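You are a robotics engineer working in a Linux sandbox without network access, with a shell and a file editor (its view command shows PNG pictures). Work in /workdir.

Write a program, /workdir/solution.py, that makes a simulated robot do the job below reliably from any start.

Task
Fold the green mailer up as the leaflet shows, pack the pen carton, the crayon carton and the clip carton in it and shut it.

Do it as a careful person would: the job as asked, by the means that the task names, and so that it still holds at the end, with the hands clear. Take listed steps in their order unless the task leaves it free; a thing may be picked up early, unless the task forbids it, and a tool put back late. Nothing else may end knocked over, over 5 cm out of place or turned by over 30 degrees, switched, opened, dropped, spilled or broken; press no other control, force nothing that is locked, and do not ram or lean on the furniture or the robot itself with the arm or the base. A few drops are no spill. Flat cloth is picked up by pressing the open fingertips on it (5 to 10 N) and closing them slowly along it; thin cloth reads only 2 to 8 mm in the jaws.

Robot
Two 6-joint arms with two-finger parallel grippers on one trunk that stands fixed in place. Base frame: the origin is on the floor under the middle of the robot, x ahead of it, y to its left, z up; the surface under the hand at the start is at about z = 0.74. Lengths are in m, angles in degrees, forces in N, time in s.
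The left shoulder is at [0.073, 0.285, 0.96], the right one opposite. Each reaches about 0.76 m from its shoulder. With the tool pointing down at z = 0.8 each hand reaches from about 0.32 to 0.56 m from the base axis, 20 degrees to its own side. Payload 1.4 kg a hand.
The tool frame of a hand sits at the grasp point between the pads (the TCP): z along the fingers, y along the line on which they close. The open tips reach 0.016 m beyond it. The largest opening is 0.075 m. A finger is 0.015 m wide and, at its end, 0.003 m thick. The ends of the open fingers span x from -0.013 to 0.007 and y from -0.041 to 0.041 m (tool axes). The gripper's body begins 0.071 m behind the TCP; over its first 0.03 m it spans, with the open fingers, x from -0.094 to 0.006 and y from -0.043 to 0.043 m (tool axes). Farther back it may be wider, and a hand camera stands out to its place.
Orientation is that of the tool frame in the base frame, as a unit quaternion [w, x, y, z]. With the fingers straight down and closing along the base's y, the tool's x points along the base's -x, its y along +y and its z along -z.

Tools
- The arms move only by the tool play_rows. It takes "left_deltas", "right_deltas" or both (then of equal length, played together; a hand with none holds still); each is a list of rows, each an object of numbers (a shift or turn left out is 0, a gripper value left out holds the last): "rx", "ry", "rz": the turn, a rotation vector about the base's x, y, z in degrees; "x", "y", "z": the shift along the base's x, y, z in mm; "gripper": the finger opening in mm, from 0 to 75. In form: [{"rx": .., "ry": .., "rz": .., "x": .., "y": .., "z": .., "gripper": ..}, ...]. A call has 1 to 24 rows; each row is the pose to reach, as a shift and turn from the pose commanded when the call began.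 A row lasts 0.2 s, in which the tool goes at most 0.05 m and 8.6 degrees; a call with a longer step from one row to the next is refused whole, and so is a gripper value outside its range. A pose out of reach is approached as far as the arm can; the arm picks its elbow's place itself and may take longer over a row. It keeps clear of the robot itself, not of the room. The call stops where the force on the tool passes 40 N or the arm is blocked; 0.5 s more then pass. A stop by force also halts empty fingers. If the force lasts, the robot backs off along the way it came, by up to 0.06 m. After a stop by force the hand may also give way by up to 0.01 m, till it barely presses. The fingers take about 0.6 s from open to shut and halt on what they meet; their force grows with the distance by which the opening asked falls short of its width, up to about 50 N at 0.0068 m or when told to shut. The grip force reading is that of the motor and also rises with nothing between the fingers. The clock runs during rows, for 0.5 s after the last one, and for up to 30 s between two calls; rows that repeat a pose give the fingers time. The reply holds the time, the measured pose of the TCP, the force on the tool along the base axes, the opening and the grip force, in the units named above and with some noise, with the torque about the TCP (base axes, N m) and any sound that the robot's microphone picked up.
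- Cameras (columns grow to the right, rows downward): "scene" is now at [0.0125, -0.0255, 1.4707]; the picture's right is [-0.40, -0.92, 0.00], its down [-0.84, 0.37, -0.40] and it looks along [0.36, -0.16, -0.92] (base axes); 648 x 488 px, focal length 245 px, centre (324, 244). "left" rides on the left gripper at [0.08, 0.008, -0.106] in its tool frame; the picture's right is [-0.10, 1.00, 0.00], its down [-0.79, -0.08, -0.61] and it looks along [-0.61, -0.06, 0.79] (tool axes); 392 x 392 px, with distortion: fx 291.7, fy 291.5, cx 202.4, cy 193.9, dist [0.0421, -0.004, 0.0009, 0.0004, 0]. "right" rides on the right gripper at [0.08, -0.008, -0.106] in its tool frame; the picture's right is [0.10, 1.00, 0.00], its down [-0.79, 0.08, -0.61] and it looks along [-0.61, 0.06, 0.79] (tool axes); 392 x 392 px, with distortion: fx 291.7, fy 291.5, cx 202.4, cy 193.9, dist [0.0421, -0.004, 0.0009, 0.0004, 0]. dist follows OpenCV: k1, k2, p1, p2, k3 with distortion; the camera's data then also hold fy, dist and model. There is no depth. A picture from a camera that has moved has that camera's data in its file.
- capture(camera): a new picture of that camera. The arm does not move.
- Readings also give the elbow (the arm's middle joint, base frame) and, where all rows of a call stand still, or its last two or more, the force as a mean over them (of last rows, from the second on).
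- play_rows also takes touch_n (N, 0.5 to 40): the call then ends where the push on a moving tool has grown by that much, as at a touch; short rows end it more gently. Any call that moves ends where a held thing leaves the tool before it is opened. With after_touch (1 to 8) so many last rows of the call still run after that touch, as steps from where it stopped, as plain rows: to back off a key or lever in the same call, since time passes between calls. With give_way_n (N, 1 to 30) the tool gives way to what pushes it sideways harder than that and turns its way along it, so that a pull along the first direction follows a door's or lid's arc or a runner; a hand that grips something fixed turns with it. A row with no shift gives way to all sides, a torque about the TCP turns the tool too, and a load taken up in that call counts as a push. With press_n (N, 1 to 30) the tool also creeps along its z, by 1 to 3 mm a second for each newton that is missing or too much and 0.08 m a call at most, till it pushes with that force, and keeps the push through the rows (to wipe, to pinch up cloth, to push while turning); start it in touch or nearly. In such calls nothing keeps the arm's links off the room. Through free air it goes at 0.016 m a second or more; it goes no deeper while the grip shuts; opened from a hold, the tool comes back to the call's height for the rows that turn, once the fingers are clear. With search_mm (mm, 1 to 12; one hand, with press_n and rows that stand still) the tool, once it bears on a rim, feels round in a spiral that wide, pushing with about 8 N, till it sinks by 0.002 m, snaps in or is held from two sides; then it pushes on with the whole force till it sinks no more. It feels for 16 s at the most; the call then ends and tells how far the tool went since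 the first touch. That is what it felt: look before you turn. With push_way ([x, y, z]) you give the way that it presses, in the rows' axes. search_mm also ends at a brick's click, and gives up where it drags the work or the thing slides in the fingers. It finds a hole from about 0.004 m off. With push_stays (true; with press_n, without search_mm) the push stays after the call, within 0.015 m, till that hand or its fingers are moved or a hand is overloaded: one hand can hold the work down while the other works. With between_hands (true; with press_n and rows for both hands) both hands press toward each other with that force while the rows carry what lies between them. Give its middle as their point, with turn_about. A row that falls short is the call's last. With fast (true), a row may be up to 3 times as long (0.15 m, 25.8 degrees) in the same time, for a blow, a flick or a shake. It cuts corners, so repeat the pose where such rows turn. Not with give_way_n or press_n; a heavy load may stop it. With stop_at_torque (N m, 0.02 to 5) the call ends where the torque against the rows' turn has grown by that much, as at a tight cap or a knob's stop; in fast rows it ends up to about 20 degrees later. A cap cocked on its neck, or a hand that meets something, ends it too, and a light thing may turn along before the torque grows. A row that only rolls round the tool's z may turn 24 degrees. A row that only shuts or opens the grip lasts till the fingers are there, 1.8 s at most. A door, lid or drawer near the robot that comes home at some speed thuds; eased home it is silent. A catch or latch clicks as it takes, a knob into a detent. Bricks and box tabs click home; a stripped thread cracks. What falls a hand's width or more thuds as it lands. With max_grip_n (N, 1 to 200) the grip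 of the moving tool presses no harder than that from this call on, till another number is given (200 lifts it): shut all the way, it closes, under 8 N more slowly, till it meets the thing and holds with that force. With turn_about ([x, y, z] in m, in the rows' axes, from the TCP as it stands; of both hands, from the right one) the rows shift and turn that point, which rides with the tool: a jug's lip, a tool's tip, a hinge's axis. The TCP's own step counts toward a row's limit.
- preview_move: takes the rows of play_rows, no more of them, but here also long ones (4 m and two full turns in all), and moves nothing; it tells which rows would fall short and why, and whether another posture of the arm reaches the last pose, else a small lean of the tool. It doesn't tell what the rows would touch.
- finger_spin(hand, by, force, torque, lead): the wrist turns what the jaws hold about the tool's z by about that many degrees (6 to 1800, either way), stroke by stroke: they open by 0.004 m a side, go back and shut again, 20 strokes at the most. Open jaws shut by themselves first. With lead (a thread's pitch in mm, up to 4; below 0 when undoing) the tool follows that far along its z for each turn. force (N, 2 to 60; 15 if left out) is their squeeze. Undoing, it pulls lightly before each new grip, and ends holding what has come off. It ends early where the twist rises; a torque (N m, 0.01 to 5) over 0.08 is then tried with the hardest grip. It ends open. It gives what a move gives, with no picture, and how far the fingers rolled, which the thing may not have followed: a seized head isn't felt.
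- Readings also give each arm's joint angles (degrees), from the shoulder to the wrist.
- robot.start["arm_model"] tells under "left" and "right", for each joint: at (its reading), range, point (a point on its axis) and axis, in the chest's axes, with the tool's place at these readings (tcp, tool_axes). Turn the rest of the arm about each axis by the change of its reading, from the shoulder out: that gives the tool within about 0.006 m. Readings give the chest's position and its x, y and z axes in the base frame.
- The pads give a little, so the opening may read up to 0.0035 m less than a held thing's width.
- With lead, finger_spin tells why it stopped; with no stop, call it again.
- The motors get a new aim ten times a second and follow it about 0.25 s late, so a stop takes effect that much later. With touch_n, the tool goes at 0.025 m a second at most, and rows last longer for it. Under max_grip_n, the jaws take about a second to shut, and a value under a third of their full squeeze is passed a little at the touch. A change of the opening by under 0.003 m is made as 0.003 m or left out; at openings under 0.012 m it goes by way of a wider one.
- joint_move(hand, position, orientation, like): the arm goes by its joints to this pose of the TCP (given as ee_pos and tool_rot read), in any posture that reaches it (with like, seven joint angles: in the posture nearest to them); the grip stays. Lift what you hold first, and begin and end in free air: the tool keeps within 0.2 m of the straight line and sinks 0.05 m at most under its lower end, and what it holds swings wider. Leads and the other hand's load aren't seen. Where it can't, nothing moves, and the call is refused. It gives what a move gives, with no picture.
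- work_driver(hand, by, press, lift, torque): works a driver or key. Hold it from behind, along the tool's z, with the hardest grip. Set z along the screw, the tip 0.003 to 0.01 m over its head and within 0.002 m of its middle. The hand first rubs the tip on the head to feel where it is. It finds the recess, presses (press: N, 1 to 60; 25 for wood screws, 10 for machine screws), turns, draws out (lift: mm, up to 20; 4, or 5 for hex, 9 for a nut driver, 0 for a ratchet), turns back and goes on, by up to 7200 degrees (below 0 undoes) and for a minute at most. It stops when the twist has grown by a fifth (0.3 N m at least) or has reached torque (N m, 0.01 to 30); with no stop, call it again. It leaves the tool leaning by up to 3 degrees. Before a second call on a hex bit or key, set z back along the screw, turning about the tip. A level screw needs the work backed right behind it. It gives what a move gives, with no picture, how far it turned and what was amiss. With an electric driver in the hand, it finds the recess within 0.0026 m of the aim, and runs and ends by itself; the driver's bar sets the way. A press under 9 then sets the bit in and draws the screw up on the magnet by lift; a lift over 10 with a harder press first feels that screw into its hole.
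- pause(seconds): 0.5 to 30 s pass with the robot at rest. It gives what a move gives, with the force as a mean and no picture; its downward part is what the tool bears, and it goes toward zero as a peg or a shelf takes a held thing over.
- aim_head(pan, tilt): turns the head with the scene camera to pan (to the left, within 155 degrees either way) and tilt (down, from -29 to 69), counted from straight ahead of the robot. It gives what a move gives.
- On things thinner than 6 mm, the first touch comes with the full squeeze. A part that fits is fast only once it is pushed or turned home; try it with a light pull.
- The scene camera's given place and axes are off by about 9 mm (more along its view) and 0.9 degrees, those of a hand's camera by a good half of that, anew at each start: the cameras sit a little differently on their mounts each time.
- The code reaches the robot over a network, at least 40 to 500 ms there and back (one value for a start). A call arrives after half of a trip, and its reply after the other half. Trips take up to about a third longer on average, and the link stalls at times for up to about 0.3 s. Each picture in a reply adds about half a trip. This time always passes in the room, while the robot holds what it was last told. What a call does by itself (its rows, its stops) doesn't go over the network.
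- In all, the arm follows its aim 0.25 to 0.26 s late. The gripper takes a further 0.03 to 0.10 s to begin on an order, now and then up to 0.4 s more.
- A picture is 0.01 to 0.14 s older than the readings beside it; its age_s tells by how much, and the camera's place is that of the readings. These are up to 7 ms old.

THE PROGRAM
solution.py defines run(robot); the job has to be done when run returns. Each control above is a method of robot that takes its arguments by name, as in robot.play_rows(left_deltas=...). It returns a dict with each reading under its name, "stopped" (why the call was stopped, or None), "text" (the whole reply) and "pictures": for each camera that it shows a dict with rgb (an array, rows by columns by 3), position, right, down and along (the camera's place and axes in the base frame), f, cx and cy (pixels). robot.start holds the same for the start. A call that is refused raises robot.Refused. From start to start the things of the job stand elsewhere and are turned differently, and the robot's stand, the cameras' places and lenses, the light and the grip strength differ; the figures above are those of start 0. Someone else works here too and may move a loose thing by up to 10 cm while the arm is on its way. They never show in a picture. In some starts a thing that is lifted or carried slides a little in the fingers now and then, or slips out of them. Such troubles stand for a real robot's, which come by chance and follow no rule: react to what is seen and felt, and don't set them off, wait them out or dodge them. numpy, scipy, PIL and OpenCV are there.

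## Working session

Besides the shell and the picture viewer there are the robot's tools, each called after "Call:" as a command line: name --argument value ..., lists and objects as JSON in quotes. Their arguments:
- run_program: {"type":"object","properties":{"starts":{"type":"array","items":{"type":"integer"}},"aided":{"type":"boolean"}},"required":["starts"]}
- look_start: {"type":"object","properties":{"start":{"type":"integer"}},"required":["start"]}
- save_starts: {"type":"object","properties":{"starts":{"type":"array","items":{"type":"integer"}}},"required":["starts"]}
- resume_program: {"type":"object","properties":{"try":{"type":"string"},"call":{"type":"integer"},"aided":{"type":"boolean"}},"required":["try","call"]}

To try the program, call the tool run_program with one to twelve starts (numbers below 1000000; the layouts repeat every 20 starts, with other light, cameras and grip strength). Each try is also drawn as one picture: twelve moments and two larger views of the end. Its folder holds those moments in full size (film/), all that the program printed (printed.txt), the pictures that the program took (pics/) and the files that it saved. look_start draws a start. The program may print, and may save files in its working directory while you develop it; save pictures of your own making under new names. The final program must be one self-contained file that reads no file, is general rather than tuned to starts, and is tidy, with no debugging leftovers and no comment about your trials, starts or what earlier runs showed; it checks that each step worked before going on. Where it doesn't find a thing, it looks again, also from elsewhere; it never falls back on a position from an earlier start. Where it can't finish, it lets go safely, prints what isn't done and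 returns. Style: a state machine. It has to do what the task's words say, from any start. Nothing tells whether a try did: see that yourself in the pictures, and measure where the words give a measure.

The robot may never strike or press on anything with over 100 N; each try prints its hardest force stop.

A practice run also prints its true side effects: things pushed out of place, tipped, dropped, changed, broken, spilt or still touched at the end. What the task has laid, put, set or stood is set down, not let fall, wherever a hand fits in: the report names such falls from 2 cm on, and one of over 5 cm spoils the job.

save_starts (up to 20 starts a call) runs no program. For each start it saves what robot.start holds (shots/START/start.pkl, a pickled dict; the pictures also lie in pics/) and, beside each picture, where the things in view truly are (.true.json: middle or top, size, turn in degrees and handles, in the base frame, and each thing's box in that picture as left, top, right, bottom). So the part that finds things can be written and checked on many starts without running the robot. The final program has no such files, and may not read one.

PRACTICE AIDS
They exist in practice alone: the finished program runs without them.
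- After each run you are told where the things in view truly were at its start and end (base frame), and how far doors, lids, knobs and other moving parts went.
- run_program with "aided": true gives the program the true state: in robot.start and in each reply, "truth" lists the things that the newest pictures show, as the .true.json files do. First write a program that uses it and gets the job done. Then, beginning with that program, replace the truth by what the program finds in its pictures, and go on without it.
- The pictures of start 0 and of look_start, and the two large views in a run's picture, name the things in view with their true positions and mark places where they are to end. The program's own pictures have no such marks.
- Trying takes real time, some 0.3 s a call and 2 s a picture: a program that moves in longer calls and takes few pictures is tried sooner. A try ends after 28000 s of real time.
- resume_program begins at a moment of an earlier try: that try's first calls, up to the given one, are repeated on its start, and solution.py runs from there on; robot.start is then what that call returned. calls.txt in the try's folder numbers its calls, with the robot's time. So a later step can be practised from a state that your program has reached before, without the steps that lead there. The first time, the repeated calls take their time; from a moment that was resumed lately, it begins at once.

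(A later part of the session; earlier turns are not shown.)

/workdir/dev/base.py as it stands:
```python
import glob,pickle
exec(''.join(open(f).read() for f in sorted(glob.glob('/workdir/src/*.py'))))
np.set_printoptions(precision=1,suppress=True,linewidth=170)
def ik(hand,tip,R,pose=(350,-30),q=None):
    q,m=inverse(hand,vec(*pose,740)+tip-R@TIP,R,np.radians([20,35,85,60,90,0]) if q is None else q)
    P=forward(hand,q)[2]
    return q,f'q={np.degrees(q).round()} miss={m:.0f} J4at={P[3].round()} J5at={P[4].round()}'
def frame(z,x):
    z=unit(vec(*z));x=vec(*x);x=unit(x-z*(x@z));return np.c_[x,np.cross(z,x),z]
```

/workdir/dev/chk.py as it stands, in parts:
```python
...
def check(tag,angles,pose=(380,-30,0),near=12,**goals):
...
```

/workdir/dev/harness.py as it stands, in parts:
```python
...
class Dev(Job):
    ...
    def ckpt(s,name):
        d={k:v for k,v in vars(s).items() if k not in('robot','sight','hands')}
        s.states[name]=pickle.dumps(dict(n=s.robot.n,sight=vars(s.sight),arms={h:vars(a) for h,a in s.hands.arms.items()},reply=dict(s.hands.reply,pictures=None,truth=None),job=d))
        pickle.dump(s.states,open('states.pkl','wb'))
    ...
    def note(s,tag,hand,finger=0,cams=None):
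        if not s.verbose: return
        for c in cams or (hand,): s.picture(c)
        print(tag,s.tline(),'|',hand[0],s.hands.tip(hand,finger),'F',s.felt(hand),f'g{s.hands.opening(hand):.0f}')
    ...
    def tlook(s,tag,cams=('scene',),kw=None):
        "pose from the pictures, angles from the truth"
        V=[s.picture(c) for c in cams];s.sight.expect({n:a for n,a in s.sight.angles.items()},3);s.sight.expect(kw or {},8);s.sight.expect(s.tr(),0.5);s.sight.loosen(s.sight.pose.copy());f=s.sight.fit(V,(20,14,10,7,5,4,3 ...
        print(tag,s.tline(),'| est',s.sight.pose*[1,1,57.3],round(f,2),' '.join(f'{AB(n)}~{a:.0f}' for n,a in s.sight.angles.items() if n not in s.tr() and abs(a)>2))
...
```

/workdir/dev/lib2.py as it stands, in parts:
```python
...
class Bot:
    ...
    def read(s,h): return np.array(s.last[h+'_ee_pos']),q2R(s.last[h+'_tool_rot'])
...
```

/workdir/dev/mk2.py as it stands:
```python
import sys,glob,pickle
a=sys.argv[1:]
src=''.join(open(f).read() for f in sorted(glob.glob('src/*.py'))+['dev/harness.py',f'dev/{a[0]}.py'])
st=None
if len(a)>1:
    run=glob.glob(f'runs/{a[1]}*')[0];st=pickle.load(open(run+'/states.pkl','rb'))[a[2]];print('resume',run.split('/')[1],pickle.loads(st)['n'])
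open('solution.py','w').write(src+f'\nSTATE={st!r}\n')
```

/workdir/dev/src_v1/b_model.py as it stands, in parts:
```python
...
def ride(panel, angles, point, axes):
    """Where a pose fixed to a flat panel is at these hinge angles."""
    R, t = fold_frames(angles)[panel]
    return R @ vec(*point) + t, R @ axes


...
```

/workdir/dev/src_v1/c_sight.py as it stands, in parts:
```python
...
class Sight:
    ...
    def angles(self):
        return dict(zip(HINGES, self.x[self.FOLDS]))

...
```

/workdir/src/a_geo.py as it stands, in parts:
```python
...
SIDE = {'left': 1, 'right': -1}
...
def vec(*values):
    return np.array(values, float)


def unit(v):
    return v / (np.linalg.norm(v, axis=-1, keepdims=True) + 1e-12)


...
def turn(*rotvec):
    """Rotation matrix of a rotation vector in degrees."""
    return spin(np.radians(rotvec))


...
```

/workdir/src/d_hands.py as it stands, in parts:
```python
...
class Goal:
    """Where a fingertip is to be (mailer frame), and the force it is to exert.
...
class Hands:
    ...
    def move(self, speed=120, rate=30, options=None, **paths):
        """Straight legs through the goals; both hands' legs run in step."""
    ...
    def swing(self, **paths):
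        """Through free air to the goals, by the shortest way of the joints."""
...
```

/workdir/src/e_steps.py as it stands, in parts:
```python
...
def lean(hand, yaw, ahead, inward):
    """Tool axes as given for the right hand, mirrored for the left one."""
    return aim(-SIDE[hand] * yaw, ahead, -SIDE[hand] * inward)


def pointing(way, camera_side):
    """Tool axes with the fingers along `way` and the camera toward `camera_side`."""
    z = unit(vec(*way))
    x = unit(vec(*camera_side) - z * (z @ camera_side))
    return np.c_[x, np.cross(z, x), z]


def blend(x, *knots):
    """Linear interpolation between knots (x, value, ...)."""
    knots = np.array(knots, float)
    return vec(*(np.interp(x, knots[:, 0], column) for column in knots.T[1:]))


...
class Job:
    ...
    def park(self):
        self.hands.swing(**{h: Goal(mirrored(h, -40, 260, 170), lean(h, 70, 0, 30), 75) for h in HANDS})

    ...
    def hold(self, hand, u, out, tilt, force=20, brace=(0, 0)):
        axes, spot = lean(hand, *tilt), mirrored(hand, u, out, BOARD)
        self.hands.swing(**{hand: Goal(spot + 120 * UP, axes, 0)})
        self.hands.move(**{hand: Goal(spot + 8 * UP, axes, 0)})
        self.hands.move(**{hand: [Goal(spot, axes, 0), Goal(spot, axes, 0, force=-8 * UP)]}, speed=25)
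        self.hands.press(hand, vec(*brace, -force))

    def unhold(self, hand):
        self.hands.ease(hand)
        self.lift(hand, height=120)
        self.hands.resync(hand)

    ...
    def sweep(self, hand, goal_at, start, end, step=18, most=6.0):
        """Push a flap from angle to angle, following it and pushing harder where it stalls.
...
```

```bash
cd /workdir; cat > dev/y5.py <<'EOF'
def tilt_goals(A,h='right'):
    s=SIDE[h]
    def wing(out=112,grip=50,bent=26,a=0,f=0):
        R=ride(f'{h} lid wing',dict(A,**{f'{h} lid wing':bent}),(0,0,0),pointing((.15,-s,0),(-1,0,0)))[1]
        p=ride(f'{h} lid wing',dict(A,**{f'{h} lid wing':bent if grip<10 else A[f'{h} lid wing']}),(190,s*112,1.5),R)[0]-R[:,2]*(out-112)
        T=turn(0,-a,0);c=vec(-56.5,0,1.5);p=c+T@(p-c)
        return Goal(p,T@R,grip,0,f*unit(np.cross(p-c,vec(0,1,0))))
    return wing
def pass2(h,b0,v=-68):
    eng=min(73*np.sin(np.radians(b0))-4,16)
    def at(b,f=None,back=0,up=0):
        B=np.radians(b);e=vec(-np.cos(B),0,np.sin(B));n=vec(np.sin(B),0,np.cos(B))
        R=lean(h,90,*blend(b,(20,18,18),(45,25,20),(90,30,25)));t=R[:,2]
        way=t if t@n<0 else -e
        tip=vec(-56.5,v,1.5)+73*e-1.5*n+eng*way-vec(back,0,-up)
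        fn,fr=blend(b,(b0,0,2.5),(b0+15,2.5,3.5),(50,3.6,2.5),(70,4,0),(100,4.5,-.5),(135,7,-1.2),(150,9,-1.5))
        return Goal(tip,R,34,1,0*n if f is None else (fn+f)*n-fr*e)
    return at
def job(j):
    H=j.hands;h='right'
    j.hold('left',-95,20,(72,0,25))
    j.tlook('held')
    wing=tilt_goals(j.sight.angles)
    H.swing(right=wing(190));H.move(right=[wing(112)],speed=80);j.note('fork',h)
    H.move(right=[wing(grip=0)]*4);j.note('grip',h)
    H.move(right=[wing(grip=0,a=a,f=3) for a in (10,20,30,40,48,48)]);j.note('up',h,0,('scene',))
    H.move(right=[wing(grip=0,a=a,f=.5) for a in (35,22)]);j.unhold('left')
    H.move(right=[wing(grip=0,a=a) for a in (10,0)]+[wing()]*3+[wing(190)])
    j.park();j.tlook('set',kw={'front wall':20});j.ckpt('fset')
    j.hold('left',18,20,(72,0,25),24,(-2,0));j.tlook('held')
    b0=j.sight.angles['front wall'];at=pass2(h,b0)
    H.swing(right=at(b0,back=10,up=50));H.move(right=[at(b0,back=10)],speed=60)
    H.move(right=[at(b0),at(b0,0)],speed=50);j.note('engaged',h,1)
    H.move(right=[at(b,0) for b in np.linspace(b0,90,9)[1:]]);j.note('up',h,1,('scene','right'))
    j.sweep(h,at,90,145,step=14);j.ckpt('fdown')
    H.move(right=[at(120,-4),at(95,-4),at(70),at(65,back=25)])
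    H.move(right=at(65,back=25,up=70))
    j.unhold('left');j.park();j.tlook('done',('scene','left','right'),kw={'front wall':72});j.ckpt('front')
EOF
cat > dev/k4.py <<'EOF'
exec(open('dev/chk.py').read());exec(open('dev/y5.py').read())
A={'back wall':70,'lid':-36,'right back ear':-14,'left back ear':-14,'right lid wing':12}
w=tilt_goals(A);L=Goal((-95,20,3),lean('left',72,0,25),0,force=(0,0,-20))
for g in (w(190),w(150),w(112),w(grip=0)): check(g.tip,A,right=g,left=L)
for a in (20,48): g=w(grip=0,a=a,f=3);check(g.tip,{},right=g,left=L)
at=pass2('right',20);L=Goal((18,20,3),lean('left',72,0,25),0,force=(-2,0,-24))
check('in',dict(A,**{'front wall':20}),right=at(20,back=10),left=L)
for b in (20,35,50,70,90,115,140): check(b,dict(A,**{'front wall':b}),right=at(b,0),left=L)
EOF
python dev/k4.py; python dev/mk2.py y5 030 dragged
```

```text
[ 100.8 -180.9  128.9]: [r] [l robot34] gap 182/182 (corner-tip)
[ 115.4 -145.3  117.9]: [r] [l robot34] gap 166/166 (corner-tip)
[ 129.3 -111.6  107.4]: [r] [l robot34] gap 158/158 (corner-tip)
[ 126.7 -110.   111.2]: [r f+1>rlw:7 f-1>rlw:0 tip+1>rlw:3 tip-1>rlw:0] [l robot34] gap 156/156 (corner-tip)
[  78.2 -110.   167.2]: [r] [l robot34] gap 115/104 (J5m-tip)
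[ -15.4 -110.   211.1]: [r IK 1.]: [ -2.  17. 165. -88.  25.  17.]] [l robot34]
in: [r robot21 f+1>fw:10 tip+1>fw:9 tip-1>fw:1] [l] gap 68/68 (root-corner)
20: [r robot31 f+1>fw:0 tip+1>fw:0 tip-1>fw:4] [l] gap 61/59 (corner-tip)
35: [r robot34 f+1>fw:0 tip+1>fw:0] [l] gap 74/32 (corner-tip)
50: [r f+1>fw:0 tip+1>fw:0] [l] gap 73/27 (corner-tip)
70: [r f+1>fw:2 tip+1>fw:0] [l] gap 67/33 (corner-tip)
90: [r f+1>fw:7 tip+1>fw:0] [l] gap 53/35 (corner-f1)
115: [r f+1>fw:10 tip+1>fw:0] [l] gap 36/24 (corner-f1)
140: [r f+1>fw:12 tip+1>fw:0] [l f-1>fw:0] gap 23/21 (corner-f2)
resume 030_start8 109
```

```bash
cd /workdir; sed -i 's/bent=26/bent=14/; s/pointing((.15,-s,0)/pointing((-.35,-s,0)/; s/return Goal(tip,R,34,1,/return Goal(tip,R,blend(b,(45,50),(90,34))[0],1,/' dev/y5.py; python dev/k4.py | head -9; python dev/mk2.py y5 030 dragged
```

```text
[ 140.7 -183.   136.6]: [r IK 7.]: [ -7.  74.  25.  87.  26. -62.]] [l robot34]
[ 134.9 -146.4  121.6]: [r IK 2.]: [ -3.  76.  28.  88.  25. -57.]] [l robot34]
[ 129.3 -111.6  107.4]: [r IK 7.]: [  1.  83.  17.  88.  23. -50.]] [l robot34]
[ 128.9 -111.4  107.9]: [r IK 8.]: [  1.  83.  17.  88.  23. -50.]] [l robot34]
[  81.3 -111.4  164.9]: [r] [l robot34] gap 114/103 (J5m-tip)
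[ -11.5 -111.4  210.5]: [r] [l robot34] gap 61/55 (J5m-tip)
in: [r robot29 f+1>fw:10 tip+1>fw:9 tip-1>fw:10] [l] gap 64/64 (root-corner)
20: [r robot39 f+1>fw:0 tip+1>fw:0] [l] gap 58/52 (corner-tip)
35: [r f+1>fw:0 tip+1>fw:0] [l] gap 69/28 (corner-tip)
resume 030_start8 109
```

Call:
resume_program --try "030_start8" --call 109 --aided true

```text
start 8: the program ran to its end; ended at 172 s after 5 calls; force stops 0; side effects: pen mailer front is still touched; picture: runs/038_start8/film.png
truly, at the start (base frame, m): green mailer middle [0.373, -0.047, 0.741], turned -86.0 degrees; pen carton middle [0.566, 0.187, 0.748], turned -64.0 degrees; green mailer inside top [0.377, -0.047, 0.743], turned -86.0 degrees; crayon carton middle [0.404, 0.281, 0.748], turned -97.0 degrees; clip carton middle [0.422, -0.38, 0.749], turned -116.0 degrees; green mailer right front ear middle [0.291, -0.179, 0.741], turned to -0.0 degrees (shut 90.0, open 0.0); green mailer front wall middle [0.28, -0.054, 0.741], turned to 0.0 degrees (shut 90.0, open 0.0); green mailer right outer wall middle [0.383, -0.187, 0.741], turned to -0.0 degrees (shut 90.0, open 0.0); green mailer right wall top middle [0.386, -0.226, 0.741], turned to 0.0 degrees (shut 90.0, open 0.0); green mailer right inner wall middle [0.389, -0.265, 0.741], turned to 0.0 degrees (shut 90.0, open 0.0); green mailer right back ear middle [0.473, -0.165, 0.741], turned to 0.0 degrees (shut 90.0, open 0.0); green mailer back wall middle [0.466, -0.04, 0.741], turned to -0.0 degrees (shut 90.0, open 0.0); green mailer left front ear middle [0.272, 0.071, 0.741], turned to -0.0 degrees (shut 90.0, open 0.0); green mailer left outer wall middle [0.363, 0.093, 0.741], turned to -0.0 degrees (shut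 90.0, open 0.0); green mailer right lid wing middle [0.565, -0.152, 0.741], turned to 0.0 degrees (shut 90.0, open 0.0); green mailer left back ear middle [0.455, 0.085, 0.741], turned to 0.0 degrees (shut 90.0, open 0.0)
truly, at the end (base frame, m): green mailer middle [0.381, -0.033, 0.741], turned -90.0 degrees; pen carton middle [0.566, 0.187, 0.748], turned -64.0 degrees; green mailer inside top [0.385, -0.033, 0.743], turned -90.0 degrees; crayon carton middle [0.404, 0.281, 0.748], turned -97.0 degrees; clip carton middle [0.422, -0.38, 0.749], turned -116.0 degrees; green mailer front wall middle [0.288, -0.034, 0.741], turned to 0.0 degrees (shut 90.0, open 0.0); green mailer left front ear middle [0.289, 0.092, 0.742], turned to 0.8 degrees (shut 90.0, open 0.0); green mailer left outer wall middle [0.381, 0.107, 0.742], turned to 0.0 degrees (shut 90.0, open 0.0); green mailer right front ear middle [0.29, -0.159, 0.742], turned to 0.0 degrees (shut 90.0, open 0.0); green mailer back wall middle [0.451, -0.033, 0.776], turned to 69.5 degrees (shut 90.0, open 0.0); green mailer left wall top middle [0.38, 0.147, 0.742], turned to 0.1 degrees (shut 90.0, open 0.0); green mailer left back ear middle [0.455, 0.092, 0.772], turned to -13.8 degrees (shut 90.0, open 0.0); green mailer right outer wall middle [0.382, -0.173, 0.742], turned to 0.0 degrees (shut 90.0, open 0.0); green mailer right inner wall middle [0.382, -0.252, 0.742], turned to -0.0 degrees (shut 90.0, open 0.0); green mailer right wall top middle [0.382, -0.213, 0.742], turned to 0.0 degrees (shut 90.0, open 0.0); green mailer left inner wall middle [0.38, 0.186, 0.742], turned to 0.0 degrees (shut 90.0, open 0.0)
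truly, parts that move: green mailer right front ear turns from 90 (shut) to 0 (open) degrees: -0 at the start, -0 to -0 on the way, 0 at the end; green mailer front wall turns from 90 (shut) to 0 (open) degrees: 0 at the start, 0 to 0.3 on the way, 0 at the end; green mailer right outer wall turns from 90 (shut) to 0 (open) degrees: -0 at the start, -0 to -0 on the way, 0 at the end; green mailer right wall top turns from 90 (shut) to 0 (open) degrees: 0 at the start, 0 to 0 on the way, 0 at the end; green mailer right inner wall turns from 90 (shut) to 0 (open) degrees: 0 at the start, 0 to 0 on the way, -0 at the end; green mailer right back ear turns from 90 (shut) to 0 (open) degrees: 0 at the start, 0 to 0 on the way, 0 at the end; green mailer back wall turns from 90 (shut) to 0 (open) degrees: -0 at the start, -0 to 69.5 on the way, 69.5 at the end; green mailer left front ear turns from 90 (shut) to 0 (open) degrees: -0 at the start, -0 to 0.8 on the way, 0.8 at the end
held bw=70 lbe=-14 @381,-33,0 | est [374.  -22.6   2.1] 0.95 lid~-38 rbe~-14 rlw~11
TROUBLE the right hand cannot reach [ 142. -183.  135.]: [ -5.  75.  25.  85.  27. -62.]
```

```bash
cd /workdir; ls; ls src dev; wc -l src/*.py dev/*.py
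```

```text
dev
pics
runs
shots
solution.py
src
start0
v
dev:
base.py
calib0.pkl
calib0.py
chk.py
e1.py
e2.py
e3.py
e4.py
e5.py
e6.py
e7.py
e8.py
fitko.py
g1.py
geo.py
harness.py
k0.py
k1.py
k2.py
k3.py
k4.py
kin.py
ko.npy
lib0.py
lib1.py
lib2.py
mk.py
mk2.py
model.py
o.sh
sheet.py
show.py
src_v1
stages.py
t.py
top.py
top2.py
true_poses.npy
viz.py
x1.py
x2.py
x3.py
x4.py
x5.py
y1.py
y2.py
y3.py
y4.py
y5.py

src:
a_geo.py
b_model.py
c_sight.py
d_hands.py
e_steps.py
   121 src/a_geo.py
   140 src/b_model.py
   270 src/c_sight.py
   203 src/d_hands.py
   154 src/e_steps.py
     9 dev/base.py
    50 dev/calib0.py
    58 dev/chk.py
    32 dev/e1.py
    28 dev/e2.py
    41 dev/e3.py
    24 dev/e4.py
    28 dev/e5.py
    33 dev/e6.py
    12 dev/e7.py
    18 dev/e8.py
    45 dev/fitko.py
    14 dev/g1.py
    20 dev/geo.py
    64 dev/harness.py
    15 dev/k0.py
    15 dev/k1.py
    15 dev/k2.py
    11 dev/k3.py
     8 dev/k4.py
    38 dev/kin.py
    35 dev/lib0.py
   113 dev/lib1.py
   139 dev/lib2.py
     7 dev/mk.py
     7 dev/mk2.py
    32 dev/model.py
    16 dev/sheet.py
    22 dev/show.py
    27 dev/stages.py
    27 dev/t.py
     9 dev/top.py
    13 dev/top2.py
    15 dev/viz.py
     8 dev/x1.py
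    10 dev/x2.py
    24 dev/x3.py
    19 dev/x4.py
    10 dev/x5.py
    14 dev/y1.py
    27 dev/y2.py
    28 dev/y3.py
     6 dev/y4.py
    38 dev/y5.py
  2112 total
```

```bash
cd /workdir; cat src/a_geo.py src/b_model.py
```

```text
"""Fold the green mailer, pack the three cartons in it and shut it.

Lengths are in mm and angles in degrees, except joint angles (rad). Work is
planned in the mailer's frame: u from the front wall toward the lid, v to the
left, z up from the table.
"""
import cv2
import numpy as np
from scipy.ndimage import map_coordinates
from scipy.spatial.transform import Rotation

TABLE_Z = 740.0
HANDS = ('left', 'right')
SIDE = {'left': 1, 'right': -1}
OTHER = {'left': 'right', 'right': 'left'}
UP = np.array([0.0, 0.0, 1.0])


class Trouble(Exception):
    """A step cannot go on as planned."""


# ------------------------------------------------------------------ geometry

def vec(*values):
    return np.array(values, float)


def unit(v):
    return v / (np.linalg.norm(v, axis=-1, keepdims=True) + 1e-12)


def spin(rotvec):
    """Rotation matrix of a rotation vector in rad."""
    return cv2.Rodrigues(np.array(rotvec, float))[0]


def turn(*rotvec):
    """Rotation matrix of a rotation vector in degrees."""
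    return spin(np.radians(rotvec))


def rotvec(R):
    return Rotation.from_matrix(R).as_rotvec()


def aim(yaw=0.0, ahead=0.0, left=0.0):
    """Tool axes with the fingers down, yawed, then tipped toward +u and +v."""
    return turn(left, -ahead, 0) @ turn(0, 0, yaw) @ np.diag([-1.0, 1.0, -1.0])


def twist_about(axes, points):
    """Twists (shift, turn) of unit turns about these axes through these points."""
    return np.hstack([np.cross(points, axes), axes])


def twist_along(axes):
    return np.hstack([axes, np.zeros_like(axes)])


# ------------------------------------------------------------ arm kinematics

JOINT_AT = vec([0, 0, 0], [20, 0, 0], [20, 0, 264], [-40, 0, 509], [-40, 0, 583], [-40, 0, 618.3])
TCP_AT = vec(4, 0, 749.4)
JOINT_ZERO = np.radians([0, 0, 0, 0, 90, 0])
JOINT_MIN = np.radians([-148, -88, 2, -88, 2, -118])
JOINT_MAX = np.radians([173, 118, 175, 88, 178, 118])
JOINT_STIFFNESS = vec(80, 80, 80, 10, 10, 10) * 1000        # N mm / rad
JOINT_DRAG = np.radians([0.2, 0.62, 0.4, 0.27, 0.36, 0.25])  # lag due to friction
TIP = vec(0, 0, 16)


def forward(hand, q):
    """TCP, tool axes, and a point and the direction of each joint's axis."""
    s = -SIDE[hand]
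    local = vec([0, 0, s], [0, 1, 0], [0, 1, 0], [0, 1, 0], [s, 0, 0], [0, 0, s])
    R, t = np.eye(3), vec(60, -300 * s, 960)
    points, axes = [], []
    for at, axis, angle in zip(JOINT_AT, local, q - JOINT_ZERO):
        points.append(R @ at + t)
        axes.append(R @ axis)
        R = R @ spin(axis * angle)
        t = points[-1] - R @ at
    return R @ TCP_AT + t, R, np.array(points), np.array(axes)


def inverse(hand, p, R, q):
    """Joint angles near q that bring the TCP to (p, R), and the miss in mm."""
    for _ in range(40):
        p_now, R_now, points, axes = forward(hand, q)
        miss = np.r_[p - p_now, 200 * rotvec(R @ R_now.T)]
        if np.linalg.norm(miss) < 0.02:
            break
        J = np.vstack([np.cross(axes, p_now - points).T, 200 * axes.T])
        step = np.linalg.solve(J.T @ J + 100 * np.eye(6), J.T @ miss)
        q = np.clip(q + step * min(1, 0.4 / np.abs(step).max()), JOINT_MIN, JOINT_MAX)
    return q, np.linalg.norm(miss)


def levers(hand, q, point):
    """How this point of the tool moves with each joint."""
    p, R, points, axes = forward(hand, q)
    return np.cross(axes, p + R @ point - points)


def compliance(hand, q, point):
    """How far this point of the tool gives per newton."""
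    J = levers(hand, q, point)
    return J.T @ (J / JOINT_STIFFNESS[:, None])


def read_pose(reply, hand):
    w, x, y, z = reply[hand + '_tool_rot']
    return 1000 * vec(*reply[hand + '_ee_pos']), Rotation.from_quat([x, y, z, w]).as_matrix()


def read_joints(reply, hand):
    q = np.radians(np.delete(reply[hand + '_joint angles'], 2))
    return inverse(hand, *read_pose(reply, hand), q)[0]


# ---------------------------------------------------------------- the mailer

BOARD = 3.0


def cut_pattern():
    """Panel name -> (parent, point on its hinge, hinge axis, outline when flat)."""
    notch = [(-129.3 + 10 * np.sin(a), 10 * np.cos(a)) for a in np.linspace(0, np.pi, 5)]
    corner = [(285, 87), (295, 84.3), (302.3, 77), (305, 67)]
    panels = {
        'base': (None, None, None, [(-56.5, -103.4), (56.5, -103.4), (56.5, 103.4), (-56.5, 103.4)]),
        'front wall': ('base', (-56.5, 0), (0, 1),
                       [(-56.5, -100), (-56.5, 100), (-129.3, 100)] + notch + [(-129.3, -100)]),
        'back wall': ('base', (56.5, 0), (0, -1), [(56.5, -100), (129.5, -100), (129.5, 100), (56.5, 100)]),
        'lid': ('back wall', (129.5, 0), (0, -1), [(129.5, -92), (239.3, -92), (239.3, 92), (129.5, 92)]),
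        'tuck flap': ('lid', (239.3, 0), (0, -1),
                      [(239.3, -87)] + [(u, -v) for u, v in corner] + corner[::-1] + [(239.3, 87)]),
    }
    ear = [(59.5, 100), (126.7, 100), (126.7, 126.5), (111.3, 150.8), (62.5, 150.8), (59.5, 147)]
    flaps = {
        'front ear': ('front wall', 100, [(-u, v) for u, v in ear]),
        'back ear': ('back wall', 100, ear),
        'outer wall': ('base', 103.4, [(-57.3, 103.4), (57.3, 103.4), (57.3, 176.4), (-57.3, 176.4)]),
        'wall top': ('{} outer wall', 176.4, [(-53, 176.4), (53, 176.4), (53, 183.1), (-53, 183.1)]),
        'inner wall': ('{} wall top', 183.1, [(-53, 183.1), (53, 183.1), (49.7, 252), (-49.7, 252)]),
        'lid wing': ('lid', 92, [(132, 92), (233, 92), (210, 154.5), (178.5, 154.5), (158, 138), (143, 120), (135, 104)]),
    }
    for side, s in SIDE.items():
        for name, (parent, hinge, outline) in flaps.items():
            panels[f'{side} {name}'] = (parent.format(side), (0, s * hinge), (s, 0),
                                        [(u, s * v) for u, v in outline])
    return panels


PANELS = cut_pattern()
NAMES = list(PANELS)
HINGES = NAMES[1:]


def fold_frames(angles):
    """Panel name -> (R, t) from flat coordinates to the mailer's frame."""
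    frames = {'base': (np.eye(3), np.zeros(3))}
    for name in HINGES:
        parent, point, axis, _ = PANELS[name]
        R, c = turn(*vec(*axis, 0) * angles.get(name, 0)), vec(*point, BOARD / 2)
        Rp, tp = frames[parent]
        frames[name] = (Rp @ R, Rp @ (c - R @ c) + tp)
    return frames


def ride(panel, angles, point, axes):
    """Where a pose fixed to a flat panel is at these hinge angles."""
    R, t = fold_frames(angles)[panel]
    return R @ vec(*point) + t, R @ axes


def panel_map():
    """Index of the panel at each half millimetre of the flat blank, or -1."""
    image = np.full((1400, 1400), -1, np.int16)
    for i, name in enumerate(NAMES):
        cv2.fillPoly(image, [np.int32((np.array(PANELS[name][3]) * 2 + 700) * 16)], i, shift=4)
    return image


PANEL_MAP = panel_map()


def panel_at(points):
    cell = np.clip(np.round(points[..., :2] * 2 + 700), 0, 1399).astype(int)
    return PANEL_MAP[cell[..., 1], cell[..., 0]]


def outline_samples():
    """Points along all panel edges: panel index, place, outward direction."""
    rows = []
    for i, name in enumerate(NAMES):
        corners = np.array(PANELS[name][3], float)
        for a, b in zip(corners, np.roll(corners, -1, 0)):
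            length = np.linalg.norm(b - a)
            along = (b - a) / length
            out = vec(along[1], -along[0])
            if panel_at((a + b) / 2 + out) == i:
                out = -out
            for s in np.arange(4, length - 3, 4) if length > 11 else []:
                p = a + along * s
                if not (abs(p[1]) > 250 and 16 < abs(p[0]) < 44):      # the tabs
                    rows.append([i, *p, BOARD / 2, *out, 0])
    rows = np.array(rows)
    return rows[:, 0].astype(int), rows[:, 1:4], rows[:, 4:7]


def carriers():
    """For each panel, which hinges move it."""
    table = np.zeros((len(NAMES), len(HINGES)))
    for i, name in enumerate(NAMES):
        while name != 'base':
            table[i, HINGES.index(name)] = 1
            name = PANELS[name][0]
    return table


EDGE_PANEL, EDGE_POINT, EDGE_OUT = outline_samples()
CARRIERS = carriers()


class Shape:
    """The mailer at one pose (x, y, yaw in rad) and set of hinge angles."""

    def __init__(self, pose, angles):
        self.origin, self.axes = vec(pose[0], pose[1], TABLE_Z), spin(UP * pose[2])
        frames = fold_frames(angles)
        self.R = np.array([self.axes @ frames[n][0] for n in NAMES])
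        self.t = np.array([self.axes @ frames[n][1] + self.origin for n in NAMES])

    def edges(self):
        """Edge points, their outward directions and their panels' normals."""
        R = self.R[EDGE_PANEL]
        return (np.einsum('nij,nj->ni', R, EDGE_POINT) + self.t[EDGE_PANEL],
                np.einsum('nij,nj->ni', R, EDGE_OUT), R[:, :, 2])

    def twists(self):
        """Twists of the three pose values and of the hinges (per degree)."""
        axes = np.array([R @ vec(*PANELS[n][2], 0) for n, R in zip(HINGES, self.R[1:])])
        points = np.array([R @ vec(*PANELS[n][1], BOARD / 2) + t
                           for n, R, t in zip(HINGES, self.R[1:], self.t[1:])])
        pose = np.vstack([twist_along(np.eye(3)[:2]), twist_about(UP[None], self.origin[None])])
        return pose, np.radians(twist_about(axes, points))

    def hit(self, eye, rays):
        """Index of the first panel that each ray meets (or -1), and how far along."""
        first, reach = np.full(len(rays), -1), np.full(len(rays), np.inf)
        for i, (R, t) in enumerate(zip(self.R, self.t)):
            o, d = R.T @ (eye - t), rays @ R
            for face in (0, BOARD):
                k = (face - o[2]) / np.where(np.abs(d[:, 2]) < 1e-9, 1e-9, d[:, 2])
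                met = (k > 0) & (k < reach) & (panel_at(o + k[:, None] * d) == i)
                first[met], reach[met] = i, k[met]
        return first, reach
```

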